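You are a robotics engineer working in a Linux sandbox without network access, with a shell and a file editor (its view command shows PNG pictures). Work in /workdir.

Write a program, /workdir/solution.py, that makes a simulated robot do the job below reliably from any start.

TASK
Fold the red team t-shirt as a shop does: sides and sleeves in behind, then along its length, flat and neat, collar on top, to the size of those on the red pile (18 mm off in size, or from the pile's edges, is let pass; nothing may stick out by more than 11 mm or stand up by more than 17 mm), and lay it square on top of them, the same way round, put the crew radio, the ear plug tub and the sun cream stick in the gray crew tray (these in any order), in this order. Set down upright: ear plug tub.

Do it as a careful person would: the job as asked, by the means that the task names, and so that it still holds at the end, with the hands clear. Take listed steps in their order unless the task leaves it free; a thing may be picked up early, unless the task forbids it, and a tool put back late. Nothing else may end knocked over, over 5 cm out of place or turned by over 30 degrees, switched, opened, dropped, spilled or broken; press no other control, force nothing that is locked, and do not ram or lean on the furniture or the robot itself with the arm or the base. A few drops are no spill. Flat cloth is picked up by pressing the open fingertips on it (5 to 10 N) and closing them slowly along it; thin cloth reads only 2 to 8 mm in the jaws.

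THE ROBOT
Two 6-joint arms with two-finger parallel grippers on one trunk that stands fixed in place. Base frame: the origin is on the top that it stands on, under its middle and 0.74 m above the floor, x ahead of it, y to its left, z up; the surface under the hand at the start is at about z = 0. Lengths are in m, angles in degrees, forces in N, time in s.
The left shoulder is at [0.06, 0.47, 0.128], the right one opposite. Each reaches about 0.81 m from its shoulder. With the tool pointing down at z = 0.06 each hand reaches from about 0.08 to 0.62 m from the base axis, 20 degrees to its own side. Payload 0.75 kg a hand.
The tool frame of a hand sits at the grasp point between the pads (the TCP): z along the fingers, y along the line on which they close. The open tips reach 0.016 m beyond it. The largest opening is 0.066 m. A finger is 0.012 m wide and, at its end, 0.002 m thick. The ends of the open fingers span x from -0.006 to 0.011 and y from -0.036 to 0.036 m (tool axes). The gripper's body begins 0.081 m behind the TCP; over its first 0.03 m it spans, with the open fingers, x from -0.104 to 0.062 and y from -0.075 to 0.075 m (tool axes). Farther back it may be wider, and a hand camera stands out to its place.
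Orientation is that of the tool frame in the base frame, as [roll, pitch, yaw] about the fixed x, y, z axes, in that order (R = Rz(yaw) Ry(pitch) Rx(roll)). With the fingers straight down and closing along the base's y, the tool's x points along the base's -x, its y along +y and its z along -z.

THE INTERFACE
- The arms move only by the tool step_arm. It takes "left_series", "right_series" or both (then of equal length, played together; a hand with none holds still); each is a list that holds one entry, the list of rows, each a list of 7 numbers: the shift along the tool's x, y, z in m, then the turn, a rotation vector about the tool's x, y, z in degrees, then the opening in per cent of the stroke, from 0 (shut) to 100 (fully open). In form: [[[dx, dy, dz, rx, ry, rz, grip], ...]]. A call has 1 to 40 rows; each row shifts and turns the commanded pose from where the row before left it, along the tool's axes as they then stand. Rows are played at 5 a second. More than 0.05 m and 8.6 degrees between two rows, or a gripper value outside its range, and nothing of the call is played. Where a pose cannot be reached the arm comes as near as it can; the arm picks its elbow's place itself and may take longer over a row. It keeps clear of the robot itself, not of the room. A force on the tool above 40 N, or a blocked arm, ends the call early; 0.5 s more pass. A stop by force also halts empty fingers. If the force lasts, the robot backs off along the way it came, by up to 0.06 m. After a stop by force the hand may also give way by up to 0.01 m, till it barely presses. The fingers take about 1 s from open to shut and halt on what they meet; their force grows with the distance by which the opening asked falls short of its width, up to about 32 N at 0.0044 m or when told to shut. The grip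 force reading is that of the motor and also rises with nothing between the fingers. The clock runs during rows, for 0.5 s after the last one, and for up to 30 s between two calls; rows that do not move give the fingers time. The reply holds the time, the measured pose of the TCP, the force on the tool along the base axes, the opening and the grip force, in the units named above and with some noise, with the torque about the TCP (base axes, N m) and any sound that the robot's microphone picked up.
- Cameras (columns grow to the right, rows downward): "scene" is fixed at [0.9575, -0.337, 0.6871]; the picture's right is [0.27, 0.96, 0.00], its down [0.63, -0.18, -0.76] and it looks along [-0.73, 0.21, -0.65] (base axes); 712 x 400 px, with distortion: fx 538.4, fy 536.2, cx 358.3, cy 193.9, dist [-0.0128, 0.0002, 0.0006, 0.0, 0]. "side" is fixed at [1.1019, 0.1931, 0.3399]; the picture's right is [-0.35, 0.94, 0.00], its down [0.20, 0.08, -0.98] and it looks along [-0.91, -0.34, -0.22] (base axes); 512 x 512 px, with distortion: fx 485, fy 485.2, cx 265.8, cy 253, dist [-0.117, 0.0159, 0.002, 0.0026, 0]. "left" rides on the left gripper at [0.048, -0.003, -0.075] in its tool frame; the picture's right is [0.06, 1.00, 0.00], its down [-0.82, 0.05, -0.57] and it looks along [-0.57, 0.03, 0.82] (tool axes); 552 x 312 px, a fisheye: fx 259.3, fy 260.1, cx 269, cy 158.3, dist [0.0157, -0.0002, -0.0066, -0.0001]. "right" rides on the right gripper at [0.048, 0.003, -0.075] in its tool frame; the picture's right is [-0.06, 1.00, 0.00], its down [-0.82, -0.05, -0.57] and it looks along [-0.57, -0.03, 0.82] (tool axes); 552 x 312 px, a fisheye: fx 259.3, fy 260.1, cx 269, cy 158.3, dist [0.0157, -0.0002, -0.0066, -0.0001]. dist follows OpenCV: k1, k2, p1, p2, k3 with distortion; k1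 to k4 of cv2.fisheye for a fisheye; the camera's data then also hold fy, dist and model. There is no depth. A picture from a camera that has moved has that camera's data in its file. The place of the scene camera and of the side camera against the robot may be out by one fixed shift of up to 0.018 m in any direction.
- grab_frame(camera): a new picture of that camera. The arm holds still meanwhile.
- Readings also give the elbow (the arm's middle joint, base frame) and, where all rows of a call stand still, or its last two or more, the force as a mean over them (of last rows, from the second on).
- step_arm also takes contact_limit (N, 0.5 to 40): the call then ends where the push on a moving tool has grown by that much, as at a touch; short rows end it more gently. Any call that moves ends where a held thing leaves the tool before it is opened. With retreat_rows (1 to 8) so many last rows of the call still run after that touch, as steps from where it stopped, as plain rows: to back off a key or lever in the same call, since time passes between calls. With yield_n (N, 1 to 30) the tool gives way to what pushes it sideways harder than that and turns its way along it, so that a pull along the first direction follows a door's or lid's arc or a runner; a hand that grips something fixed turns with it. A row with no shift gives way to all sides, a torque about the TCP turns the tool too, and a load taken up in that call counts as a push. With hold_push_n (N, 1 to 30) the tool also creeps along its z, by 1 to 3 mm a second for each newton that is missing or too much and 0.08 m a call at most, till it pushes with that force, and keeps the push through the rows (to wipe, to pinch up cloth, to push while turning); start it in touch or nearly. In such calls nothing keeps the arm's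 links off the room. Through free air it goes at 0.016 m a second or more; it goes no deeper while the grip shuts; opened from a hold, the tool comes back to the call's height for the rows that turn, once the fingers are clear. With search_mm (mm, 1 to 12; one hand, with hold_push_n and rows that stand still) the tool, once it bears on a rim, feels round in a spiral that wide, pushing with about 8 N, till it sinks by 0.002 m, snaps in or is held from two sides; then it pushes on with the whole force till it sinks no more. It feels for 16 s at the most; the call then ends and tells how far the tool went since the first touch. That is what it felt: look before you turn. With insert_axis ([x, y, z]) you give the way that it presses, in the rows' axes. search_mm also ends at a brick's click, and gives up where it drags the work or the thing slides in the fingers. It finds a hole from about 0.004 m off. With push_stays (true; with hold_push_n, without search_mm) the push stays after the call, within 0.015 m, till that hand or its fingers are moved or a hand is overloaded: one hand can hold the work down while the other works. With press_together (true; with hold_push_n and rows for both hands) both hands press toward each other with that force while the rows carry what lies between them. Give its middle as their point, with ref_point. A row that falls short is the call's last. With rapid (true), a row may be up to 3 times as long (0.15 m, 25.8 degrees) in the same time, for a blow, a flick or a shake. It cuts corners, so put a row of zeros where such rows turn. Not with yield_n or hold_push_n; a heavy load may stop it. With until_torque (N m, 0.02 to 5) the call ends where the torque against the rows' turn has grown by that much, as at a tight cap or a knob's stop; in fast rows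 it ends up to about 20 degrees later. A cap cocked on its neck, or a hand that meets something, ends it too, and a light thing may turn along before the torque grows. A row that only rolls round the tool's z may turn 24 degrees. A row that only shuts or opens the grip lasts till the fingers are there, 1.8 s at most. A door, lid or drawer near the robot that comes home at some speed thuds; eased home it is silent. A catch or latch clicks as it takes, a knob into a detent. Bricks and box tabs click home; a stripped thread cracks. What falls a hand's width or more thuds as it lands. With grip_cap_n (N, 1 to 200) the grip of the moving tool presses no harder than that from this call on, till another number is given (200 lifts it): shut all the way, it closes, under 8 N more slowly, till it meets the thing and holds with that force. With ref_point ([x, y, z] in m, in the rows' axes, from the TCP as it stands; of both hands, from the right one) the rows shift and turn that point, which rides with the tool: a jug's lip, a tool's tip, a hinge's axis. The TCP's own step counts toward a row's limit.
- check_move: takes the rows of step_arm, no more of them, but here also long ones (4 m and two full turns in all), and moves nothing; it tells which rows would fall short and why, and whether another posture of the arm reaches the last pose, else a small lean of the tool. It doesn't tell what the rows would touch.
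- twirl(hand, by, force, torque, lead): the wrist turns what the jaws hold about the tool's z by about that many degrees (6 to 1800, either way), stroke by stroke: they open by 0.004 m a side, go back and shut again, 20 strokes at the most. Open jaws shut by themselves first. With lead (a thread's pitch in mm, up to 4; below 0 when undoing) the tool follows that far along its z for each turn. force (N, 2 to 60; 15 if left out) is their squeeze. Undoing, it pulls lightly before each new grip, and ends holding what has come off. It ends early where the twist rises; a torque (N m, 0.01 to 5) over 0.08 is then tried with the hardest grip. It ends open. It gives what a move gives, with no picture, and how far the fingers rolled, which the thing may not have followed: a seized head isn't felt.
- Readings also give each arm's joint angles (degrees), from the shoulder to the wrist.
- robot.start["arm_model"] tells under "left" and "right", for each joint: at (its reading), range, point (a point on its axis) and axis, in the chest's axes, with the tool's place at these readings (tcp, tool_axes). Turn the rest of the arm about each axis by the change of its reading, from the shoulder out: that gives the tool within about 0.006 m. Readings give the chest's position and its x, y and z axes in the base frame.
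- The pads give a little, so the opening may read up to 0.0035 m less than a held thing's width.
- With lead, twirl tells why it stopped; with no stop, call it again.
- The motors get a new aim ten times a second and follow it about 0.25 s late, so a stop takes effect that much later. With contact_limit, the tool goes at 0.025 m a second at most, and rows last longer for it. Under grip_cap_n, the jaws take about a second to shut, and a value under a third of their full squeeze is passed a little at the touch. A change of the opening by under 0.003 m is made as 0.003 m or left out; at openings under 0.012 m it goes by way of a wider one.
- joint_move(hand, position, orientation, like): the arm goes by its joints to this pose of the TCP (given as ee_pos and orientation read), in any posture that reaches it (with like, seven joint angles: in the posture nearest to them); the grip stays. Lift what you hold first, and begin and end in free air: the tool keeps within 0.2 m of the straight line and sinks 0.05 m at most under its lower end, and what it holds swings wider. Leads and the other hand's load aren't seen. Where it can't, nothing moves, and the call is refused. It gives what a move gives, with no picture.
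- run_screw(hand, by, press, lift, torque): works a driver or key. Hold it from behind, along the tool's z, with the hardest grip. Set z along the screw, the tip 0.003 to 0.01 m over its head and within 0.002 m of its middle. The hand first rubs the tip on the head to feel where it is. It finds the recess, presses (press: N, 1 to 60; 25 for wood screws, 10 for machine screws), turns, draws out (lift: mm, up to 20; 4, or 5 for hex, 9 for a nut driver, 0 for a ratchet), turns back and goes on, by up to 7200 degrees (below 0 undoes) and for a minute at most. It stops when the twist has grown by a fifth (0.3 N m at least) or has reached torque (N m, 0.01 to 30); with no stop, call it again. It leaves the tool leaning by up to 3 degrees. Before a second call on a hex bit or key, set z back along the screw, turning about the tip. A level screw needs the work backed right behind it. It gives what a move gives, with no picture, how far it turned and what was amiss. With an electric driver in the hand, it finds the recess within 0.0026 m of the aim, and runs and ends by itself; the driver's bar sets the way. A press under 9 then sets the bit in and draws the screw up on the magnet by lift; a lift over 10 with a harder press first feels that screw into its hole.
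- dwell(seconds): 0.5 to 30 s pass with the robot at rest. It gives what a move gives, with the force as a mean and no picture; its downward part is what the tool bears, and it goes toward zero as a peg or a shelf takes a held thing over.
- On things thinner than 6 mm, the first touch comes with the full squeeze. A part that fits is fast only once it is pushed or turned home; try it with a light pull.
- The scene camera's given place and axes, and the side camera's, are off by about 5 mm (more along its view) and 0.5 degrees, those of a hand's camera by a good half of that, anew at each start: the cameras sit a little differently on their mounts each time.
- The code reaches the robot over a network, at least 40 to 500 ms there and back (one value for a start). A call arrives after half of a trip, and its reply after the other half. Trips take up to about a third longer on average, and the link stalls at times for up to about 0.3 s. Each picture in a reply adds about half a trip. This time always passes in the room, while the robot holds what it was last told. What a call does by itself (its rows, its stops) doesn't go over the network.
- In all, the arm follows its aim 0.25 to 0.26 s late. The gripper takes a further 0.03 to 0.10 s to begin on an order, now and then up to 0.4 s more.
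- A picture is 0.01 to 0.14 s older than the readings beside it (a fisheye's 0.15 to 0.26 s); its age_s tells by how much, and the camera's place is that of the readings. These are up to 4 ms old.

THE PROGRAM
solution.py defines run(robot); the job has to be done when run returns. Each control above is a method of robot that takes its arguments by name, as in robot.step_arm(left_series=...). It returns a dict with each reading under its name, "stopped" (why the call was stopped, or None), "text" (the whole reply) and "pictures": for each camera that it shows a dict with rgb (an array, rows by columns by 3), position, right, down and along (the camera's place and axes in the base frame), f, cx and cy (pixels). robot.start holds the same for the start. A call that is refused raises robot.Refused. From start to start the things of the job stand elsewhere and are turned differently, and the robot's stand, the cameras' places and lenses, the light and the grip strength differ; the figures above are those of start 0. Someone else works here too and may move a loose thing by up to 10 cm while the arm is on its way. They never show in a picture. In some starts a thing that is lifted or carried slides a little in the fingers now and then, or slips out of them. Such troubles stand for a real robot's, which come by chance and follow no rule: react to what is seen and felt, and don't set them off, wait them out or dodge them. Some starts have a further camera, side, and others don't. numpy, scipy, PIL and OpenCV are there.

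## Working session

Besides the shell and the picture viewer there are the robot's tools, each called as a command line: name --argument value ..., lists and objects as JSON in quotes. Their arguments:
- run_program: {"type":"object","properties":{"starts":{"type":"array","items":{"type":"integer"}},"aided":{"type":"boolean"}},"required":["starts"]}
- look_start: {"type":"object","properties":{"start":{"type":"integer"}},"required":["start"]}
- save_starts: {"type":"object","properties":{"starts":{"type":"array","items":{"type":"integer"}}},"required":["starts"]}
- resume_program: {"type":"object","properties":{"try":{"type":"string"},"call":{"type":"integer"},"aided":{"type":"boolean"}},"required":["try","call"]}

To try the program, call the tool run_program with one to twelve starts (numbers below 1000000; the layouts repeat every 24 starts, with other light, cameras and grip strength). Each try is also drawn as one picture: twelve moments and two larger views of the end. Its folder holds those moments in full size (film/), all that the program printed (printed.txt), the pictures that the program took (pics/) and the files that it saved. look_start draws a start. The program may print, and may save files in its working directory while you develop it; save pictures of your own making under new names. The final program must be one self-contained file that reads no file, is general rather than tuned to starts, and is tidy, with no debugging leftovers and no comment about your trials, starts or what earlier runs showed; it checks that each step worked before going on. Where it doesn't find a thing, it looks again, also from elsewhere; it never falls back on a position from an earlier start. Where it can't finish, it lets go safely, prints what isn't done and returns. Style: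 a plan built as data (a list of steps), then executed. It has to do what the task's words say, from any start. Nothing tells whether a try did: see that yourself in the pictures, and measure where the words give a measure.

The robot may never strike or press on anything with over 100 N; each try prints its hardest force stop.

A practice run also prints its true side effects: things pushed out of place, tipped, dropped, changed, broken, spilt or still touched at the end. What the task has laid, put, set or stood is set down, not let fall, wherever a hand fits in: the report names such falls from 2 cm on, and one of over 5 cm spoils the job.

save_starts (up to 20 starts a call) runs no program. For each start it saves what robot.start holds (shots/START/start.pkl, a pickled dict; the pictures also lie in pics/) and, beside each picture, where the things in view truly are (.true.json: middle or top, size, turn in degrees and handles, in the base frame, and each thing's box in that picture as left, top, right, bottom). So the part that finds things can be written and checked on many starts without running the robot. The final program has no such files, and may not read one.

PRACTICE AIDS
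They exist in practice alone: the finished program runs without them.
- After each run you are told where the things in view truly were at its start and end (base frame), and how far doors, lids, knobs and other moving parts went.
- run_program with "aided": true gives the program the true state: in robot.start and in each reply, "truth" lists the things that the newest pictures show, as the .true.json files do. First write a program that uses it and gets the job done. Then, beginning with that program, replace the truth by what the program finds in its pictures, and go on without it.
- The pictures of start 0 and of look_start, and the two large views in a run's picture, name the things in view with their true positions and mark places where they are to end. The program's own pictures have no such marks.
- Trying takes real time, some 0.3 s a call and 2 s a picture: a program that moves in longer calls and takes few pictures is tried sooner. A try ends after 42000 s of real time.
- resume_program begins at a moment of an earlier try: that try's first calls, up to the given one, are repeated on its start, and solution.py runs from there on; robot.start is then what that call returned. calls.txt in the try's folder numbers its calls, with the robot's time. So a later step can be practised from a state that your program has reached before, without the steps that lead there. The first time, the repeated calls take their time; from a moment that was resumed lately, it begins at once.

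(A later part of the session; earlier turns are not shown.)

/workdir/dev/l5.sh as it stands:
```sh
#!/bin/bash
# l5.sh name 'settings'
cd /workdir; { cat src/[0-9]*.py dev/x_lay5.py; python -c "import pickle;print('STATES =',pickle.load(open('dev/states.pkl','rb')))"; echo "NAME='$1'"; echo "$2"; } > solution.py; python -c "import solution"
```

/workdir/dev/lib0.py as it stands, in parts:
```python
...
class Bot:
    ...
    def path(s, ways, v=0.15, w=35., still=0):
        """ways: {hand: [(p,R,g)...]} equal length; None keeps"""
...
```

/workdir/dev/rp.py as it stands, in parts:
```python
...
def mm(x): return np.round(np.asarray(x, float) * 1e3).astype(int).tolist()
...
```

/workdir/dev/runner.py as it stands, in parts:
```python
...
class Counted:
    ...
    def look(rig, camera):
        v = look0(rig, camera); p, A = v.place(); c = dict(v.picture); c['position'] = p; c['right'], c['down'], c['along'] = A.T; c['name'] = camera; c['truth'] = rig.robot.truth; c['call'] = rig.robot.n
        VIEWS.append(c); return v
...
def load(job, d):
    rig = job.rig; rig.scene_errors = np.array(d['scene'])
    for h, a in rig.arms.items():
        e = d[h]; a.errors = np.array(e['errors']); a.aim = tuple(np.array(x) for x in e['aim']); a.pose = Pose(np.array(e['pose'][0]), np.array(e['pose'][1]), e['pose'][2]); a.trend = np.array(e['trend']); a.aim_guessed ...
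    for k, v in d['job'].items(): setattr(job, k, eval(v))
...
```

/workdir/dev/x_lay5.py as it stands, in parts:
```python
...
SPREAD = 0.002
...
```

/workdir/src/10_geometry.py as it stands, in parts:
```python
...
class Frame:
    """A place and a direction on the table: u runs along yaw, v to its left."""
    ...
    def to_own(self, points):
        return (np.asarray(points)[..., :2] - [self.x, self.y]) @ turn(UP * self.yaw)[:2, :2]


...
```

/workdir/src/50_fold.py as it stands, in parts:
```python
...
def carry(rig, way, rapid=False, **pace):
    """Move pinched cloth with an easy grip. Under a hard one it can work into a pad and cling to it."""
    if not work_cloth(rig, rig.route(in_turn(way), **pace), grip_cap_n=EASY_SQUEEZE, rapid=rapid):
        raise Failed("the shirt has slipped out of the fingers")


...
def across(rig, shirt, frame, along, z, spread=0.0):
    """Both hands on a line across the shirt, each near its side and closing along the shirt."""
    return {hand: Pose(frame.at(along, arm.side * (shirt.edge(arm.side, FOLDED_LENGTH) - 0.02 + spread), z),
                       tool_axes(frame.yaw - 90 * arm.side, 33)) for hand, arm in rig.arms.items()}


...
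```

```bash
cd /workdir && cat src/80_plan.py src/90_run.py dev/x_lay5.py dev/l5.py dev/l6.py dev/runner.py
```

```text
# ---------------------------------------------------------------- the plan

@dataclass
class Job:
    """The robot and what has been seen of the things."""
    rig: Rig
    shirt: Shirt = None
    pile: Frame = None
    pile_home: Frame = None
    push_lift: float = 0.0          # of the fingertips, after they have caught on the table
    push_extra: float = 0.0         # added to the next push, after one that did not move the pile
    tray: Frame = None
    places: dict = field(default_factory=dict)


Step = namedtuple("Step", "name what action arguments needs")

PLAN = [
    Step("shirt", "find the open shirt", find_open_shirt, (), None),
    Step("pile", "find the pile", note_pile, (), "shirt"),
    Step("right", "fold the right side and sleeve in behind", fold_side, (-1,), "pile"),
    Step("left", "fold the left side and sleeve in behind", fold_side, (1,), "right"),
    Step("length", "fold the shirt along its length", fold_length, (), "left"),
    Step("fetch", "bring the pile within reach of both hands", fetch_pile, (), "length"),
    Step("lay", "lay the shirt square on the pile", lay_on_pile, (), "fetch"),
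    Step("smooth", "smooth the shirt flat and square on the pile", smooth_shirt, (), "lay"),
    Step("return", "push the pile back to its place", return_pile, (), "length"),
    Step("stick", "put the sun cream stick in the tray", put_in_tray, (STICK,), "shirt"),
    Step("tub", "stand the ear plug tub in the tray", put_in_tray, (TUB,), "shirt"),
    Step("radio", "put the crew radio in the tray", put_in_tray, (RADIO,), "shirt"),
    Step("tray", "see that all three are in the tray", check_tray, (), "shirt"),
]


def let_go(rig):
    """Lower what the hands hold, open them and bring them clear."""
    for hand, arm in rig.arms.items():
        try:
            if arm.pose.opening == 0 and rig.width(hand) >= CLOTH_IN_JAWS:
                rig.play(rig.route({hand: [Pose(arm.pose.tip * [1, 1, 0] + 0.01 * UP)]}, speed=0.05), contact_limit=12)
            raise_hand(rig, hand)
            rig.jump(hand, arm.rest_pose)
        except (Failed, rig.robot.Refused) as trouble:
            print(f"The {hand} hand could not be brought clear: {trouble}")


def perform(job, step, tries=3):
    try:
        step.action(job, *step.arguments)
    except Moved:
        if tries == 1:
            raise
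        perform(job, step, tries - 1)


def run(robot):
    job, done = Job(Rig(robot)), {None}
    for step in PLAN:
        if step.needs not in done:
            print(f"Not done: {step.what}")
            continue
        try:
            perform(job, step)
            done.add(step.name)
        except (Failed, robot.Refused) as trouble:
            print(f"Not done: {step.what} ({trouble})")
            let_go(job.rig)


def run(robot):
    import pickle, json
    st = STATES[min(STATES, key=lambda t: abs(t - robot.start['time_s']))]
    rig = Rig(robot); job = Job(rig); rig.scene_errors = np.array(st['scene'])
    for h, e in zip(HANDS, st['errors']):
        a = rig.arms[h]; a.errors = np.array(e); rig.resume_from_reading(a); a.pose = a.pose._replace(opening=0, tip=a.pose.tip * [1, 1, 0] + 0.015 * UP)
        q = a.joints_for(a.pose); a.trend = np.clip((q - a.joints_for(a.pose._replace(tip=a.pose.tip - 0.014 * UP))) / 0.1, -1, 1); a.aim = a.aim_for(q)
    pile = job.pile = Frame(*st['pile'])
    shirt = Shirt(Frame(0, 0, 0), .244, {-1: FOLDED_EDGE, 1: FOLDED_EDGE}).with_values(np.array(st['shirt']))
    out = dict(name=st['name'], variant=NAME, grip=[rig.width(h) for h in HANDS], pile=st['pile'], views=[], truth=[],
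               hands=[[np.r_[pile.to_own(rig.where(h).tip), rig.where(h).tip[2]] for h in HANDS]])
    def look(camera):
        r = robot.grab_frame(camera=camera); v = View(rig, camera, r['pictures'][camera])
        p, A = v.place(); c = dict(v.picture); c['position'] = p; c['right'], c['down'], c['along'] = A.T; c['name'] = camera
        out['views'].append(c); out['truth'].append(r.get('truth')); return v
    rig.look = look
    look('scene'); t0 = rig.reply['time_s']
    lay(job, rig, shirt, pile)
    out['took'] = rig.reply['time_s'] - t0
    out['hands'].append([np.r_[pile.to_own(rig.where(h).tip), rig.where(h).tip[2]] for h in HANDS]); out['grip'] += [rig.width(h) for h in HANDS]
    rig.park = lambda *a: None
    leave_fold(rig, heading(pile.yaw))
    look_from(rig, {hand: Pose(job.pile.at(-0.15, 0.11 * arm.side, 0.2), tool_axes(job.pile.yaw), STROKE) for hand, arm in rig.arms.items()})
    look('scene')
    pickle.dump(out, open('out.pkl', 'wb'))

def lay(job, rig, shirt, pile):
    carry(rig, [across(rig, shirt, pile, along / 1e3, z / 1e3, SPREAD) for along, z in PATH], rapid=True, speed=0.74, turn_speed=120)
SPREAD = 0.002
BASE = [(-152, 35), (-146, 58), (-136, 83), (-122, 112), (-106, 150), (-92, 200), (-77, 266), (-35, 245), (6, 205), (45, 165), (69, 132), (82, 109), (92, 89), (99, 74), (103, 60)]
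PATH = BASE
import sys; sys.path.insert(0,'/workdir/dev')
from rp import *
from tl import top
ims=[]
for a in sys.argv[1:]:
  for d in sorted(glob.glob(f'/workdir/runs/{a}*')):
    o=pickle.load(open(d+'/out.pkl','rb')); T=[]
    for tr in (o['truth'][0],o['truth'][-1]):
        s=next((t for t in tr if t['name']=='red team t-shirt'),None); p=next((t for t in tr if 'folded' in t['name'] and t['centre'][2]>.02),None); T.append((s,p))
    for tr in o['truth'][1:]:
        for t in tr:
            if 'folded' in t['name'] and t['centre'][2]>.02: T[1]=(T[1][0],t)
    F=[Frame(*p['centre'][:2],p['yaw']-90) if p else None for s,p in T]; p=F[1] or F[0]; E=[];half=[]
    for c,side in zip(o['views'][-3:-1],(1,-1)):
        im=top(c,p.x,p.y,p.yaw,0.058,box=False).astype(float); red=(im[...,2]>1.25*im[...,1])&(im[...,2]>45); red=ndimage.binary_opening(red,iterations=1)
        red=red[:,:160] if side>0 else red[:,:159:-1]
        e=np.where(red.any(1),160-red.argmax(1),0); E.append([int(e[200:285].max()),int(e[160]),int(e[60])])
        im=top(c,p.x,p.y,p.yaw,0.058); half.append(im[:,:160] if side>0 else im[:,160:])
    im=np.hstack(half); cv2.putText(im,o['name'][-3:]+' '+o['variant'],(2,12),0,0.45,(255,0,0),1); ims.append(im); s=T[1][0]
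    print(f"{d.split('/')[-1][:3]} {o['name'][-3:]} {o['variant']} t{o['took']:.1f} grip{np.round(np.array(o['grip'])*1e3,1).tolist()} L{E[0]} R{E[1]} w{E[0][0]+E[1][0]} slide{mm(F[0].to_own(F[1].at(0,0))) if F[1] else '?'} top{s['top_z']} neck{mm(p.to_own(s['neck']))} hem,slv{mm(p.to_own(s['own_corners']))}".replace(', ',','))
    if os.environ.get('B'): s=T[0][0]; print('   before neck',mm(p.to_own(s['neck'])),mm(p.to_own(s['own_corners'])),'hands',mm(o['hands']))
while len(ims)%min(4,len(ims)): ims.append(np.zeros_like(ims[0]))
cv2.imwrite('/workdir/view/a.png',np.vstack([np.hstack(ims[i:i+4]) for i in range(0,len(ims),4)]))
# l6.py run: runner runs up to lay: slide, edges
import sys; sys.path.insert(0,'/workdir/dev')
from rp import *
from tl import top
import re
def slabs(d):
    o={};step=None
    for l in open(d+'/log.txt'):
        if l.startswith('== '): step=l.split()[1]
        m=re.match(r'   TRUE folded.*(\[.*\]) (\S+)',l)
        if m: c=json.loads(m[1]); o[step,c[2]>20]=Frame(c[0]/1e3,c[1]/1e3,float(m[2])-90)
        m=re.match(r'   TRUE shirt corners (.*) own (.*) neck (.*) top (.*)',l)
        if m: o[step]=[np.array(json.loads(x)) for x in m.groups()]
    return o
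if __name__=='__main__':
  ims=[]
  for a in sys.argv[1:]:
    for d in sorted(glob.glob(f'/workdir/runs/{a}*')):
        o=slabs(d); last='smooth' if 'smooth' in o else 'lay'
        if 'fetch' not in o: o={**slabs(f"/workdir/runs/{os.environ.get('SRC','106')}_start{d[-3:]}"),**o}
        p0,p,lo=o['fetch',True],o[last,True],o['fetch',False]; E=[];half=[]
        for c,side in zip([c for c in pickle.load(open(d+f'/{last}.pkl','rb')) if c['name'] in HANDS][-2:],(1,-1)):
            im=top(c,p0.x,p0.y,p0.yaw,0.058,box=False).astype(float); red=(im[...,2]>1.25*im[...,1])&(im[...,2]>45); red=ndimage.binary_opening(red,iterations=1)
            red=red[:,:160] if side>0 else red[:,:159:-1]
            e=np.where(red.any(1),160-red.argmax(1),0); E.append([int(e[200:285].max()),int(e[160]),int(e[60])])
            im=top(c,p0.x,p0.y,p0.yaw,0.058); half.append(im[:,:160] if side>0 else im[:,160:])
        im=np.hstack(half); cv2.putText(im,d.split('/')[-1],(2,12),0,0.45,(255,0,0),1); ims.append(im); s=o[last]; b=o['fetch']
        print(f"{d.split('/')[-1].replace('_start','/')} L{E[0]} R{E[1]} w{E[0][0]+E[1][0]}/{E[0][1]+E[1][1]} slide{mm(p0.to_own(p.at(0,0)))} low{mm(lo.to_own(o[last,False].at(0,0)))[0]} top{s[3]*1e3:.0f} neck{mm(p0.to_own(s[2]/1e3))} hem{mm(p0.to_own(s[1]/1e3)[:2,0])} | up-lo{mm(lo.to_own(p0.at(0,0)))},{p0.yaw-lo.yaw:.0f} yaw{p0.yaw:.0f} neck{mm(p0.to_own(b[2]/1e3))} hem{mm(p0.to_own(b[1]/1e3)[:2,0])}".replace(', ',','))
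  while len(ims)%min(4,len(ims)): ims.append(np.zeros_like(ims[0]))
  cv2.imwrite('/workdir/view/a.png',np.vstack([np.hstack(ims[i:i+4]) for i in range(0,len(ims),4)]))

# ======================= dev runner =======================
import pickle, json, time, sys
from numpy import array
np.set_printoptions(linewidth=200, suppress=True, precision=4)
T0 = time.time(); VIEWS = []; CK = None; ONLY = None; STOP = None; SNAP = True; VERBOSE = True; SIDES = ('length', 'lay')
LOG = open('log.txt', 'w')
def P(*a):
    print(*a, file=LOG, flush=True)
    if str(a[0]).startswith(('Not done', '   REFUSED')): print(*a, flush=True)
def mm(x): return np.round(np.asarray(x, float) * 1e3).astype(int).tolist()
def fr(f): return f'({f.x*1e3:.0f},{f.y*1e3:.0f},{f.yaw:.1f})' if f else 'None'
def sh(s): return f'{fr(s.frame)} len {s.length*1e3:.0f} skew {s.skew*1e3:.0f} ' + ' '.join(f'{k}:{mm(v)}' for k, v in s.edges.items())
class Counted:
    def __init__(s, robot, n=0): s._r = robot; s.n = n; s.start = robot.start; s.Refused = robot.Refused; s.truth = robot.start.get('truth'); s.merged = {}
    def __getattr__(s, name):
        f = getattr(s._r, name)
        def g(*a, **k):
            s.n += 1
            try: r = f(*a, **k)
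            except s._r.Refused as e: P('   REFUSED', name, e); raise
            if r.get('truth'):
                s.truth = r['truth']
                if r.get('pictures'): s.merged.update({(t['name'], 'folded' in t['name'] and t['centre'][2] > 0.02): t for t in r['truth'] if 'centre' in t})
            if r.get('stopped') or 'out of reach' in r['text']: P('   STOP', s.n, name, r.get('stopped'), '|', r['text'][:300].replace('\n', ' '))
            if r.get('sound') or r.get('heard'): P('   SOUND', s.n, r.get('sound') or r.get('heard'))
            return r
        return g
def say(rig, tag, hands=HANDS):
    L = rig.reply
    P(f"   {tag} #{rig.robot.n} t={L['time_s']:.1f} " + ' | '.join(f"{h[0]} {mm(rig.where(h).tip)} e{mm(rig.where(h).tip-rig.arms[h].pose.tip)} F{np.round(L[h+'_ft_force']).astype(int).tolist()} w{L[h+'_width']*1e3:.1f}" for h in hands))
def _wrap():
    g = globals()
    pp0 = g['push_pile']
    def pp(job, face, push, longest):
        P(f'   PUSH way {face.way} len {min(longest, push.length)*1e3:.0f}/{push.length*1e3:.0f} bend {push.first:.1f} {push.last:.1f} slant {push.slant:.1f} from {fr(job.pile)}'); pp0(job, face, push, longest); P('      -> pile', fr(job.pile))
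    g['push_pile'] = pp
    look0, play0, fs0, fp0, st0, mo0 = Rig.look, Rig.play, g['fit_shirt'], g['fit_place'], g['spot_thing'], g['match_outline']
    def look(rig, camera):
        v = look0(rig, camera); p, A = v.place(); c = dict(v.picture); c['position'] = p; c['right'], c['down'], c['along'] = A.T; c['name'] = camera; c['truth'] = rig.robot.truth; c['call'] = rig.robot.n
        VIEWS.append(c); return v
    def play(rig, rows, **o):
        r = play0(rig, rows, **o)
        if VERBOSE and min(p[-1].tip[2] for p in rows.values()) < 0.075 or any(rig.arms[h].pose.opening == 0 for h in rows): say(rig, sys._getframe(3).f_code.co_name[:10] if sys._getframe(2).f_code.co_name == 'move' else sys._getframe(1).f_code.co_name[:10], list(rows))
        return r
    def fs(views, guess):
        f = fs0(views, guess); P(f'   shirt guess {sh(guess)}\n   shirt fit   {sh(f.values)} misfit {f.misfit:.1f} seen {f.seen:.2f} [view {len(VIEWS)-1}]'); return f
    def fp(views, colour, outline, guess):
        f = fp0(views, colour, outline, guess); P(f"   {'pile' if colour is RED else 'tray'} guess {fr(guess)} fit {fr(f.values)} misfit {f.misfit:.1f} seen {f.seen:.2f} [view {len(VIEWS)-1}]"); return f
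    def st(view, thing):
        r = st0(view, thing); P(f"   spot {thing.name} {fr(r.frame) + ('' if r.shape is thing.shapes[0] else ' LYING') if r else None} [view {len(VIEWS)-1}]"); return r
    def mo(*a, **k):
        r = mo0(*a, **k); P(f'   match {fr(r[0])} {r[1]:.2f}'); return r
    Rig.look, Rig.play, g['fit_shirt'], g['fit_place'], g['spot_thing'], g['match_outline'] = look, play, fs, fp, st, mo
def snap(rig, cams=('scene', 'side')):
    for c in cams:
        if c in rig.robot.start['pictures'] or c == 'scene':
            try: rig.look(c)
            except rig.robot.Refused: pass
def save(job, name, done):
    rig = job.rig
    with np.printoptions(precision=17, suppress=False):
        d = dict(call=rig.robot.n, done=sorted(x for x in done if x), scene=rig.scene_errors.tolist(), job={k: repr(getattr(job, k)) for k in ('shirt', 'pile', 'pile_home')})
    for h, a in rig.arms.items():
        d[h] = dict(errors=a.errors.tolist(), aim=[x.tolist() for x in a.aim], pose=[a.pose.tip.tolist(), a.pose.axes.tolist(), float(a.pose.opening)], trend=a.trend.tolist())
    json.dump(d, open(f'ck_{name}.json', 'w'))
def load(job, d):
    rig = job.rig; rig.scene_errors = np.array(d['scene'])
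    for h, a in rig.arms.items():
        e = d[h]; a.errors = np.array(e['errors']); a.aim = tuple(np.array(x) for x in e['aim']); a.pose = Pose(np.array(e['pose'][0]), np.array(e['pose'][1]), e['pose'][2]); a.trend = np.array(e['trend']); a.aim_guessed = False
    for k, v in d['job'].items(): setattr(job, k, eval(v))
def truths(rig):
    for t in rig.robot.merged.values():
        if t['name'] == 'red team t-shirt': P('   TRUE shirt corners', [mm(p) for p in t['corners']], 'own', [mm(p) for p in t['own_corners']], 'neck', mm(t['neck']), 'top', t['top_z'])
        elif any(k in t['name'] for k in ('folded', 'pile', 'tray', 'radio', 'tub', 'stick')) and 'centre' in t: P('   TRUE', t['name'], mm(t['centre']), t.get('yaw'), t.get('tilt', ''))
def run(robot):
    _wrap()
    job, done = Job(Rig(Counted(robot, CK['call'] if CK else 0))), {None}
    if CK: load(job, CK); done |= set(CK['done'])
    for step in PLAN:
        if step.name in done or (ONLY and step.name not in ONLY): continue
        if step.needs not in done and not ONLY: P('Not done:', step.what); continue
        P(f"== {step.name} t={job.rig.reply['time_s']:.0f} real={time.time()-T0:.0f} call={job.rig.robot.n}"); VIEWS.clear(); ok = True
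        try:
            perform(job, step); done.add(step.name)
        except (Failed, robot.Refused) as trouble:
            P(f'Not done: {step.what} ({trouble})'); ok = False; snap(job.rig); let_go(job.rig)
        finally:
            if step.name in SIDES and job.shirt: sides(job)
            if SNAP and step.name not in ('shirt', 'pile', 'stick', 'tub', 'radio'): snap(job.rig); truths(job.rig)
            pickle.dump(VIEWS, open(step.name + '.pkl', 'wb')); save(job, step.name, done)
        if step.name == 'shirt' and ok: P('   open shirt', sh(job.shirt))
        if step.name == STOP or (not ok and STOP): break
    P(f"== end t={job.rig.reply['time_s']:.0f} real={time.time()-T0:.0f} call={job.rig.robot.n}")
def sides(job, near=True):
    """low views of the shirt from both sides and from the collar end"""
    rig, s = job.rig, job.shirt; f = s.frame; z = s.level + 0.035
    mid = min(s.length, 0.3) / 2
    try:
        look_from(rig, {h: Pose(f.at(mid, a.side * 0.22, z + 0.12), tool_axes(f.yaw - 90 * a.side, 0), STROKE) for h, a in rig.arms.items()})
        look_from(rig, {h: Pose(f.at(mid, a.side * 0.19, z + 0.03), tool_axes(f.yaw - 90 * a.side, 25), STROKE) for h, a in rig.arms.items()})
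        rig.move({h: [Pose(f.at(mid, a.side * 0.22, z + 0.14))] for h, a in rig.arms.items()}, speed=TRAVEL)
        rig.park()
        if s.level:
            look_from(rig, {'left': Pose(f.at(-0.10, 0, z + 0.1), tool_axes(f.yaw, 0), STROKE)})
            look_from(rig, {'left': Pose(f.at(-0.09, 0, z + 0.03), tool_axes(f.yaw, 22), STROKE)})
            rig.move({'left': [Pose(f.at(-0.09, 0, z + 0.15))]}, speed=TRAVEL); rig.park(['left'])
    except Failed as e: P('   sides failed', e)
```

```bash
cd /workdir && sed -n 1,130p src/50_fold.py; python -c "
import pickle;s=pickle.load(open('dev/states.pkl','rb'));print({k:v['name'] for k,v in s.items()})"
```

```text
# ---------------------------------------------------------------- folding

FOLDED_LENGTH = 0.254
# For each side, from the shirt's axis, at the shoulder and at the hem. The outer flap's fold opens a little when lifted.
FOLD_LINE = {-1: np.array([0.094, 0.0945]), 1: np.array([0.086, 0.0945])}
FOLDED_EDGE = np.array([0.096, 0.0955, 0.0975])     # where a folded side ends: at the shoulder, half way, at the hem
COLLAR_X = 0.07                 # as near as the hands can work beside the trunk
AXIS_Y = {-1: -0.016, 1: -0.005}                # after each side fold, so that both hands reach the next grips
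LAYING_DRAG = np.array([0.025, 0.045])          # keeps the body taut, off the flap, while that is laid
CREEP = 0.016                   # how far a fold ends beyond the fingertips that laid it
UNROLLING = 0.33                # the share of a drag by which the other side's fold rolls open
CLOTH_IN_JAWS = 0.002
FULL_SQUEEZE, EASY_SQUEEZE = 200, 10


def in_turn(points):
    """Way points that name both hands' poses, as one way for each hand."""
    return {hand: [point[hand] for point in points] for hand in points[0]}


def closing(pose):
    """Rows that shut the fingers slowly. The hand stirs a little, so that no row waits for the fingers."""
    rows = [pose._replace(opening=opening) for opening in np.arange(pose.opening - 0.007, 0.0125, -0.007)]
    return rows + [rows[-1]._replace(opening=0, tip=rows[-1].tip + 0.0002 * (-1) ** i * UP) for i in range(4)]


def work_cloth(rig, rows, **options):
    """Play rows, and tell whether these hands then have cloth.

    One layer that escapes the jaws stops the robot; it goes on as long as they hold more.
    """
    while True:
        stop = rig.play(rows, **options)
        held = all(rig.width(hand) >= CLOTH_IN_JAWS for hand in rows)
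        if stop and "left the tool" not in stop.reason:
            raise Blocked(f"the move ended early: {stop.reason}")
        if not stop or not held:
            return held
        rows = stop.rows_left


def carry(rig, way, rapid=False, **pace):
    """Move pinched cloth with an easy grip. Under a hard one it can work into a pad and cling to it."""
    if not work_cloth(rig, rig.route(in_turn(way), **pace), grip_cap_n=EASY_SQUEEZE, rapid=rapid):
        raise Failed("the shirt has slipped out of the fingers")


def check_unmoved(job, views):
    """Look for the shirt anew if these views have it elsewhere than it was."""
    before = job.shirt
    frame, _ = match_outline(views + [job.rig.look("scene")], RED, before.own_outline(), [before.frame.yaw],
                             [placed(PILE_OUTLINE, job.pile)])
    if np.abs(before.frame.to_own(frame.at(0, 0))).max() > 0.018:
        if np.abs(find_shirt(job, replace(before, frame=frame)).outline() - before.outline()).max() > 0.018:
            raise Moved("the shirt keeps being moved")
        job.shirt = before


def pinch(job, grips, opening):
    """Press the open fingertips on the cloth and close them slowly along it, harder if that brings up nothing."""
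    rig = job.rig
    check_unmoved(job, look_from(rig, {hand: Pose(grip.tip + 0.10 * UP, grip.axes, STROKE) for hand, grip in grips.items()}))
    depth = 0.006
    for _ in range(4):
        rig.move({hand: [Pose(grip.tip + 0.022 * UP, grip.axes, opening)] for hand, grip in grips.items()}, speed=0.2, rest=1)
        rows = rig.route({hand: [Pose(grip.tip - depth * UP, grip.axes)] for hand, grip in grips.items()}, speed=0.05, rest=1)
        rows = {hand: poses + closing(poses[-1]) for hand, poses in rows.items()}
        rows = rig.route({hand: [Pose(grip.tip + 0.008 * UP)] for hand, grip in grips.items()}, speed=0.05, rest=1, start=rows)
        try:
            if work_cloth(rig, rows, grip_cap_n=FULL_SQUEEZE):
                return
        except Blocked:
            continue
        depth = min(depth + 0.0045, 0.015)
        grips = {hand: grip for hand, grip in grips.items() if rig.width(hand) < CLOTH_IN_JAWS}
    raise Failed("the cloth does not come up between the fingers")


def leave_fold(rig, outward):
    """Let go of a fold that has been laid down, away from the cloth."""
    rig.move({hand: [Pose(arm.pose.tip + away * outward + rise * UP, None, opening)
                     for away, rise, opening in ((0.004, 0, 0.019), (0.012, 0, 0.026), (0.022, 0.006, None),
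                                                 (0.03, 0.03, None), (0.025, 0.12, None))]
              for hand, arm in rig.arms.items()}, speed=0.12)
    rig.park()


def draw_near(job):
    """Slide the open shirt toward the robot under the fingertips, to leave room for the pile beyond it."""
    rig = job.rig
    for _ in range(3):
        frame = job.shirt.frame
        goal = Frame(min(frame.x, COLLAR_X), np.clip(frame.y, 0, 0.1), np.clip(frame.yaw, -2, 2))
        if np.all(np.abs(np.subtract(astuple(frame), astuple(goal))) < [0.015, 0.012, 3]):
            return
        way = [{hand: Pose(place.at(0.12, 0.12 * arm.side, z), tool_axes(place.yaw), STROKE) for hand, arm in rig.arms.items()}
               for place, z in ((frame, 0.1), (frame, 0.02), (frame, -0.003), (goal, -0.003), (goal, 0.02), (goal, 0.1))]
        rig.move(in_turn(way[:2]), speed=TRAVEL)
        rig.move(in_turn(way[2:5]), speed=0.06)
        rig.move(in_turn(way[5:]), speed=TRAVEL)
        find_shirt(job, Shirt(goal))
    raise Failed("the shirt does not slide")


def fold_side(job, side):
    """Lift the fold line at shoulder and hem till side and sleeve hang, then lay the line outward over them."""
    if not job.shirt.edges:
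        draw_near(job)
    rig, shirt, frame = job.rig, job.shirt, job.shirt.frame
    shoulder_u, hem_u = 0.055, SHIRT_LENGTH - 0.039
    drag = max(side * (AXIS_Y[side] - frame.y) - CREEP, *LAYING_DRAG)
    line = FOLD_LINE[side]
    if shirt.edges:
        line = line + np.clip((FOLDED_EDGE - shirt.edges[-side])[::2], -0.008, 0.008) - UNROLLING * (drag - 0.04)
    flap = [SLEEVE_HALF_WIDTH, BODY_HALF_WIDTH] - line
    height, travel = flap + [0.012, 0.035], flap + [0.022, 0.06]
    hands = HANDS[::-side]      # at the shoulder, at the hem
    spots = [frame.at(u, side * v, CLOTH_Z) for u, v in zip((shoulder_u, hem_u), line)]
    leans = [rig.arms[hand].lean_to_reach(spot, frame.yaw) for hand, spot in zip(hands, spots)]

    def taut(inward, z, slack, roll):
        """Both hands, with the fold line stretched between them."""
        v = side * (line - inward)
        run = np.sqrt((hem_u - shoulder_u + 0.003 - 0.6 * slack) ** 2 - (v[1] - v[0]) ** 2 - (z[1] - z[0]) ** 2)
        tilt, yaw = np.degrees(np.arctan2([z[0] - z[1], v[1] - v[0]], run)) + [0, frame.yaw]
        return {hands[0]: Pose(frame.at(hem_u + slack - run, v[0], z[0]), tool_axes(yaw, leans[0] - tilt)),
                hands[1]: Pose(frame.at(hem_u + slack, v[1], z[1]), tool_axes(yaw, leans[1] - tilt / 2, -side * roll))}

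    pinch(job, {hand: Pose(spot, tool_axes(frame.yaw, lean)) for hand, spot, lean in zip(hands, spots, leans)}, 0.04)
    up = [taut((travel - LAYING_DRAG) * share ** 1.6, 0.011 + (height - 0.011) * share, 0.005 * share, 30 * share)
{241.5: '099_start278', 240.4: '099_start281', 226.1: '106_start133', 233.9: '106_start156', 225.6: '106_start223', 232.3: '106_start171', 233.1: '112_start171'}
```

```bash
cd /workdir && dev/l5.sh midA 'PATH=[(-158,25),(-152,35),(-147,47),(-142,59),(-136,71),(-130,83),(-124,94),(-118,105),(-112,115),(-106,125),(-100,135),(-94,145),(-85,160),(-40,210),(10,195),(50,155),(75,120),(90,92),(99,74),(103,60)]'
```

```text
(no output)
```

resume_program --try "112_start171" --call 137 --aided true

```text
start 171: the program ran to its end; ended at 245 s after 7 calls; force stops 0; side effects: te pile was pushed out of place; te pile was pushed out of place; picture: runs/117_start171/film.png
truly, at the start (base frame, m): red team t-shirt middle [0.321, 0.1, 0.002], its own corners (two of the hem, then the upper outer ends) [[0.581, -0.082, 0.002], [0.581, 0.282, 0.003], [0.194, 0.374, 0.003], [0.194, -0.174, 0.003]], the middle of its top edge [0.097, 0.1, 0.002], 100% lying open; crew radio middle [0.499, -0.222, 0.015], turned 85.0 degrees; gray crew tray top [0.335, -0.3, 0.004], turned 90.0 degrees; ear plug tub middle [0.527, -0.3, 0.023], turned 117.0 degrees; sun cream stick middle [0.49, -0.369, 0.035], turned 118.0 degrees; gray crew tray middle [0.335, -0.3, 0.015], turned 90.0 degrees
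truly, at the end (base frame, m): red team t-shirt middle [0.484, 0.059, 0.051], its own corners (two of the hem, then the upper outer ends) [[0.374, 0.028, 0.027], [0.371, 0.106, 0.027], [0.445, -0.008, 0.058], [0.436, 0.081, 0.052]], the middle of its top edge [0.372, 0.051, 0.028], 27% lying open; crew radio middle [0.499, -0.222, 0.015], turned 85.0 degrees; gray crew tray top [0.335, -0.3, 0.004], turned 90.0 degrees; ear plug tub middle [0.527, -0.3, 0.023], turned 117.0 degrees; sun cream stick middle [0.49, -0.369, 0.035], turned 118.0 degrees; folded team t-shirt middle [0.469, 0.057, 0.01], turned 94.0 degrees; folded team t-shirt middle [0.53, 0.05, 0.031], turned 91.0 degrees; gray crew tray middle [0.335, -0.3, 0.015], turned 90.0 degrees
```

resume_program --try "099_start278" --call 128 --aided true

```text
start 278: the program ran to its end; ended at 255 s after 7 calls; force stops 0; side effects: te pile was pushed out of place; picture: runs/118_start278/film.png
truly, at the start (base frame, m): red team t-shirt middle [0.321, 0.0, 0.002], its own corners (two of the hem, then the upper outer ends) [[0.581, -0.182, 0.002], [0.581, 0.182, 0.003], [0.194, 0.274, 0.003], [0.194, -0.274, 0.003]], the middle of its top edge [0.097, 0.0, 0.002], 100% lying open; crew radio middle [0.389, -0.239, 0.015], turned 91.0 degrees; gray crew tray top [0.335, -0.4, 0.004], turned 90.0 degrees; ear plug tub middle [0.55, -0.398, 0.023], turned 118.0 degrees; sun cream stick middle [0.525, -0.329, 0.035], turned 122.0 degrees; folded team t-shirt middle [0.361, 0.419, 0.031], turned 107.0 degrees; folded team t-shirt middle [0.363, 0.41, 0.01], turned 105.0 degrees; gray crew tray middle [0.335, -0.4, 0.015], turned 90.0 degrees
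truly, at the end (base frame, m): red team t-shirt middle [0.474, -0.007, 0.052], its own corners (two of the hem, then the upper outer ends) [[0.349, -0.056, 0.049], [0.35, 0.025, 0.054], [0.424, -0.055, 0.055], [0.441, 0.047, 0.051]], the middle of its top edge [0.359, 0.017, 0.055], 28% lying open; crew radio middle [0.389, -0.239, 0.015], turned 91.0 degrees; gray crew tray top [0.335, -0.4, 0.004], turned 90.0 degrees; ear plug tub middle [0.55, -0.398, 0.023], turned 118.0 degrees; sun cream stick middle [0.525, -0.329, 0.035], turned 122.0 degrees; folded team t-shirt middle [0.474, -0.009, 0.031], turned 90.0 degrees; folded team t-shirt middle [0.471, -0.009, 0.01], turned 90.0 degrees; gray crew tray middle [0.335, -0.4, 0.015], turned 90.0 degrees
```

```bash
cd /workdir && export OMP_NUM_THREADS=1 && python dev/l5.py 116 117 118
```

```text
116 171 mid t3.5 grip[7.0,6.0,6.9,6.5] L[118,108,0] R[108,99,0] w226 slide[61,-10] top0.07 neck[-164,0] hem,slv[[-161,-27],[-166,58],[-91,-63],[-96,27]]
117 171 midA t4.9 grip[7.0,6.0,6.9,6.6] L[120,113,0] R[104,98,0] w224 slide[55,-14] top0.072 neck[-158,4] hem,slv[[-156,-19],[-158,59],[-86,-57],[-93,33]]
118 278 midA t5.2 grip[5.9,4.8,5.9,5.0] L[119,109,95] R[104,104,99] w223 slide[0,0] top0.072 neck[-115,26] hem,slv[[-125,-47],[-124,34],[-50,-46],[-33,56]]
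```

```bash
cd /workdir && export OMP_NUM_THREADS=1 && python dev/l6.py 106 112; B=1 python dev/l5.py 117 118 | grep before
```

```text
106/133 L[107,101,92] R[104,107,117] w211/208 slide[74,-12] low0 top72 neck[-100,13] hem[-121,-109] | up-lo[-2,1],2 yaw3 neck[-376,16] hem[-203,-189]
106/146 L[116,108,96] R[105,100,97] w221/208 slide[0,0] low0 top72 neck[-107,2] hem[-108,-111] | up-lo[1,0],1 yaw1 neck[-364,17] hem[-196,-194]
106/155 L[103,101,95] R[109,102,98] w212/203 slide[1,1] low0 top74 neck[-106,-8] hem[-111,-116] | up-lo[4,0],1 yaw3 neck[-369,20] hem[-202,-200]
106/156 L[111,105,94] R[105,107,111] w216/212 slide[61,-10] low1 top72 neck[-94,11] hem[-113,-107] | up-lo[0,-4],1 yaw1 neck[-383,19] hem[-207,-210]
106/160 L[109,100,87] R[108,103,102] w217/203 slide[0,0] low0 top77 neck[-110,-3] hem[-113,-109] | up-lo[2,0],1 yaw2 neck[-371,11] hem[-188,-185]
106/171 L[109,105,104] R[108,103,100] w217/208 slide[25,-1] low0 top71 neck[-105,6] hem[-113,-109] | up-lo[0,-2],1 yaw1 neck[-376,12] hem[-201,-200]
106/179 L[110,104,92] R[105,100,94] w215/204 slide[1,0] low0 top70 neck[-102,-5] hem[-116,-111] | up-lo[-2,-4],1 yaw-3 neck[-382,4] hem[-203,-216]
106/181 L[115,106,87] R[102,98,95] w217/204 slide[0,0] low0 top70 neck[-105,-4] hem[-111,-101] | up-lo[-6,-6],2 yaw-1 neck[-384,14] hem[-205,-217]
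106/190 L[112,107,98] R[103,99,96] w215/206 slide[7,0] low0 top73 neck[-100,-4] hem[-121,-114] | up-lo[3,0],0 yaw2 neck[-377,2] hem[-190,-197]
106/195 L[108,105,96] R[102,97,97] w210/202 slide[0,0] low0 top72 neck[-105,-6] hem[-114,-111] | up-lo[2,-1],1 yaw2 neck[-380,-2] hem[-207,-212]
106/218 L[106,104,93] R[117,111,101] w223/215 slide[0,0] low0 top71 neck[-108,-18] hem[-102,-112] | up-lo[1,-3],1 yaw-3 neck[-364,-2] hem[-188,-196]
106/223 L[109,106,98] R[106,103,108] w215/209 slide[67,-10] low1 top73 neck[-96,-13] hem[-101,-105] | up-lo[-1,-2],1 yaw-1 neck[-372,11] hem[-193,-197]
112/146 L[107,104,89] R[106,102,101] w213/206 slide[0,0] low0 top70 neck[-111,-9] hem[-123,-111] | up-lo[1,-2],1 yaw-1 neck[-368,0] hem[-183,-194]
112/155 L[106,102,92] R[113,107,102] w219/209 slide[0,0] low0 top71 neck[-103,1] hem[-114,-113] | up-lo[1,0],1 yaw2 neck[-372,22] hem[-197,-207]
112/156 L[111,106,95] R[104,101,99] w215/207 slide[0,0] low0 top71 neck[-100,14] hem[-114,-109] | up-lo[0,-3],0 yaw-1 neck[-374,15] hem[-200,-206]
112/160 L[119,105,87] R[107,102,106] w226/207 slide[0,0] low0 top72 neck[-98,17] hem[-121,-111] | up-lo[4,2],1 yaw3 neck[-365,10] hem[-184,-197]
112/171 L[113,103,96] R[118,114,109] w231/217 slide[69,-12] low0 top68 neck[-101,-9] hem[-98,-102] | up-lo[5,2],1 yaw5 neck[-369,8] hem[-185,-182]
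112/179 L[115,108,97] R[107,105,97] w222/213 slide[0,0] low0 top72 neck[-103,22] hem[-107,-115] | up-lo[0,-2],0 yaw-1 neck[-368,2] hem[-188,-192]
112/181 L[107,103,96] R[104,100,101] w211/203 slide[0,0] low0 top71 neck[-103,14] hem[-108,-110] | up-lo[-4,-1],2 yaw1 neck[-369,12] hem[-195,-194]
112/190 L[126,114,100] R[100,95,92] w226/209 slide[0,0] low0 top69 neck[-94,17] hem[-112,-101] | up-lo[3,-3],2 yaw4 neck[-384,25] hem[-205,-207]
112/195 L[108,105,97] R[107,103,98] w215/208 slide[0,0] low0 top73 neck[-98,12] hem[-116,-116] | up-lo[1,-1],0 yaw1 neck[-376,12] hem[-204,-209]
112/218 L[121,107,94] R[105,101,102] w226/208 slide[3,-1] low0 top70 neck[-106,20] hem[-107,-109] | up-lo[0,-1],1 yaw0 neck[-365,9] hem[-181,-188]
112/221 L[110,106,94] R[108,102,97] w218/208 slide[0,0] low0 top71 neck[-103,8] hem[-119,-111] | up-lo[0,-5],1 yaw-4 neck[-363,-3] hem[-180,-202]
112/223 L[111,107,104] R[111,104,96] w222/211 slide[0,0] low0 top68 neck[-108,-5] hem[-108,-112] | up-lo[3,1],1 yaw3 neck[-373,23] hem[-203,-203]
   before neck [-406, -15] [[-233, -25], [-241, 44], [-324, -76], [-322, 14]] hands [[[-156, 62, 15], [-151, -80, 14]], [[98, 70, 58], [99, -74, 60]]]
   before neck [-349, -1] [[-185, -48], [-187, 24], [-265, -72], [-268, 50]] hands [[[-154, 71, 18], [-142, -79, 17]], [[100, 78, 63], [100, -72, 63]]]
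```

```bash
cd /workdir && cat > /tmp/split.py <<'EOF'
SEG = [[(-152,35),(-140,65),(-118,105)], [(-100,135)], [(-85,160)], [(-62,185)], [(-40,210)], [(10,195)], [(50,155)], [(75,120),(90,92),(99,74),(103,60)]]
def lay(job, rig, shirt, pile):
    for seg in SEG:
        carry(rig, [across(rig, shirt, pile, along / 1e3, z / 1e3, SPREAD) for along, z in seg], rapid=True, speed=0.74, turn_speed=120)
        rig.look('scene')
        if seg[-1][0] < 0: rig.look('left'); rig.look('right')
EOF
dev/l5.sh split "$(cat /tmp/split.py)"
```

```text
(no output)
```

resume_program --try "112_start171" --call 137 --aided true

```text
start 171: the program ran to its end; ended at 253 s after 32 calls; force stops 0; side effects: te pile was pushed out of place; picture: runs/119_start171/film.png
truly, at the start (base frame, m): red team t-shirt middle [0.321, 0.1, 0.002], its own corners (two of the hem, then the upper outer ends) [[0.581, -0.082, 0.002], [0.581, 0.282, 0.003], [0.194, 0.374, 0.003], [0.194, -0.174, 0.003]], the middle of its top edge [0.097, 0.1, 0.002], 100% lying open; crew radio middle [0.499, -0.222, 0.015], turned 85.0 degrees; gray crew tray top [0.335, -0.3, 0.004], turned 90.0 degrees; ear plug tub middle [0.527, -0.3, 0.023], turned 117.0 degrees; sun cream stick middle [0.49, -0.369, 0.035], turned 118.0 degrees; gray crew tray middle [0.335, -0.3, 0.015], turned 90.0 degrees
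truly, at the end (base frame, m): red team t-shirt middle [0.486, 0.06, 0.051], its own corners (two of the hem, then the upper outer ends) [[0.371, 0.025, 0.034], [0.367, 0.111, 0.031], [0.445, -0.006, 0.055], [0.439, 0.081, 0.046]], the middle of its top edge [0.369, 0.053, 0.037], 28% lying open; crew radio middle [0.499, -0.222, 0.015], turned 85.0 degrees; gray crew tray top [0.335, -0.3, 0.004], turned 90.0 degrees; ear plug tub middle [0.527, -0.3, 0.023], turned 117.0 degrees; sun cream stick middle [0.49, -0.369, 0.035], turned 118.0 degrees; folded team t-shirt middle [0.469, 0.057, 0.01], turned 94.0 degrees; folded team t-shirt middle [0.51, 0.056, 0.031], turned 92.0 degrees; gray crew tray middle [0.335, -0.3, 0.015], turned 90.0 degrees
```

```bash
cd /workdir && export OMP_NUM_THREADS=1 && cat > dev/l7.py <<'EOF'
import sys; sys.path.insert(0,'/workdir/dev')
from rp import *
d=glob.glob(f'/workdir/runs/{sys.argv[1]}*')[0]
o=pickle.load(open(d+'/out.pkl','rb')); p0=None; ims=[]
for c,tr in zip(o['views'],o['truth']):
    s=next((t for t in tr if t['name']=='red team t-shirt'),None); p=next((t for t in tr if 'folded' in t['name'] and t['centre'][2]>.02),None)
    if c['name']!='scene': continue
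    p0=p0 or Frame(*p['centre'][:2],p['yaw']-90)
    print('slab',mm(p0.to_own(p['centre'])) if p else None, p and p['centre'][2], p and p['yaw'],'neck',mm(np.r_[p0.to_own(s['neck']),s['neck'][2]]),'hem',[mm(np.r_[p0.to_own(x),x[2]]) for x in s['own_corners']])
    ims.append(cv2.resize(c['rgb'][20:300,270:600,::-1],None,fx=1.2,fy=1.2))
cv2.imwrite('/workdir/view/a.png',np.vstack([np.hstack(ims[i:i+4]) for i in (0,4)]))
H=[c['rgb'][...,::-1] for c in o['views'] if c['name']!='scene']
cv2.imwrite('/workdir/view/b.png',np.vstack([np.hstack(H[i:i+2]) for i in range(0,min(len(H),8),2)]))
EOF
python dev/l7.py 119
```

```text
slab [0, 0] 0.031 95.0 neck [-351, 0, 2] hem [[-180, -22, 1], [-183, 47, 1], [-274, -67, 11], [-265, 22, 2]]
slab [0, 0] 0.031 95.0 neck [-298, 9, 2] hem [[-125, -20, 2], [-123, 55, 2], [-219, -61, 13], [-206, 30, 1]]
slab [0, 0] 0.031 95.0 neck [-258, 5, 2] hem [[-123, -21, 2], [-120, 55, 2], [-182, -62, 25], [-173, 28, 16]]
slab [0, 0] 0.031 95.0 neck [-219, 5, 2] hem [[-123, -20, 2], [-120, 55, 2], [-154, -61, 38], [-141, 28, 28]]
slab [10, -3] 0.031 94.0 neck [-177, 3, 2] hem [[-128, -21, 2], [-121, 54, 1], [-127, -63, 58], [-117, 26, 51]]
slab [35, -6] 0.031 92.0 neck [-128, 3, 12] hem [[-126, -22, 18], [-123, 58, 16], [-86, -60, 72], [-68, 27, 65]]
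slab [35, -6] 0.031 92.0 neck [-116, 1, 21] hem [[-113, -24, 26], [-111, 59, 25], [-58, -62, 70], [-45, 26, 62]]
slab [35, -6] 0.031 92.0 neck [-114, 1, 24] hem [[-111, -24, 28], [-108, 57, 27], [-48, -64, 59], [-39, 24, 46]]
slab [36, -6] 0.031 92.0 neck [-107, 1, 37] hem [[-107, -25, 35], [-102, 61, 32], [-35, -62, 55], [-34, 26, 46]]
slab [36, -6] 0.031 92.0 neck [-105, 3, 37] hem [[-106, -25, 34], [-102, 61, 31], [-35, -62, 55], [-33, 25, 46]]
```

View /workdir/view/a.png

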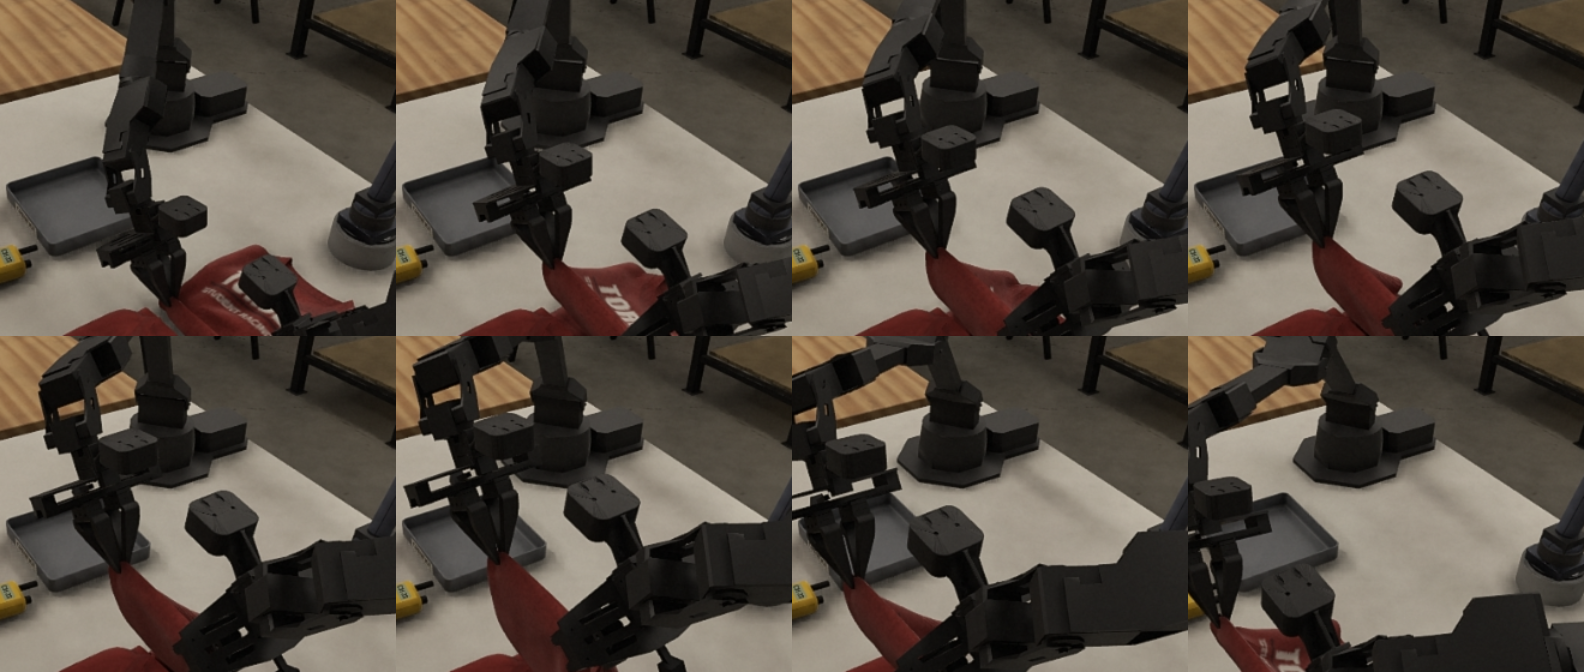

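View /workdir/view/b.png

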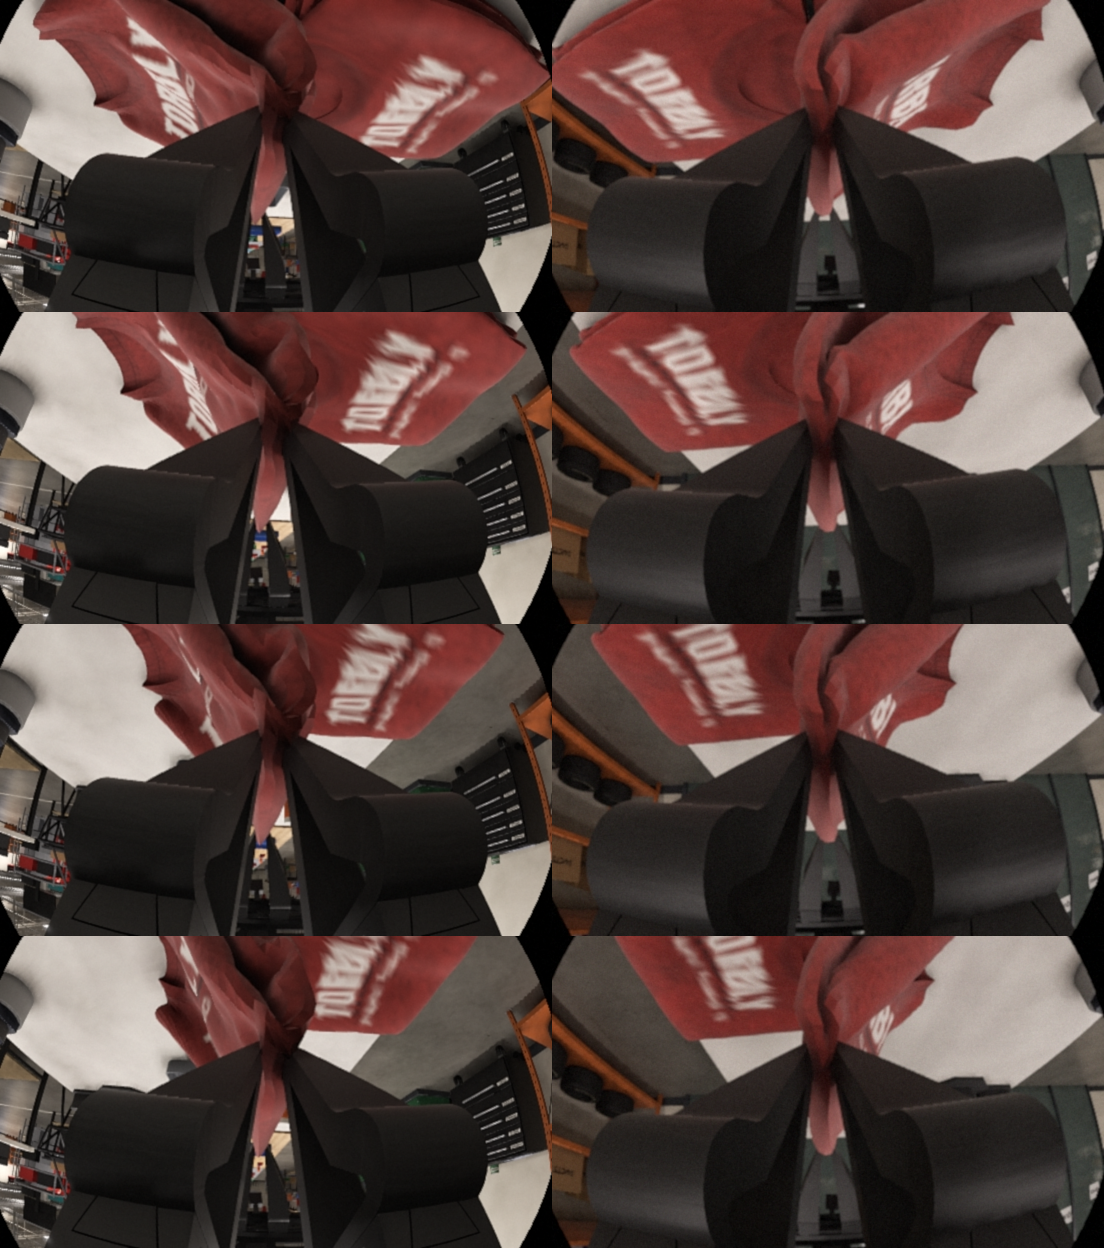

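```bash
cd /workdir && dev/l5.sh lowA 'PATH=[(-160,25),(-150,40),(-144,52),(-138,64),(-133,74),(-128,85),(-122,92),(-116,99),(-110,106),(-104,113),(-98,120),(-92,127),(-85,135),(-20,170),(35,150),(70,120),(90,92),(99,74),(103,60)]'
```

```text
(no output)
```

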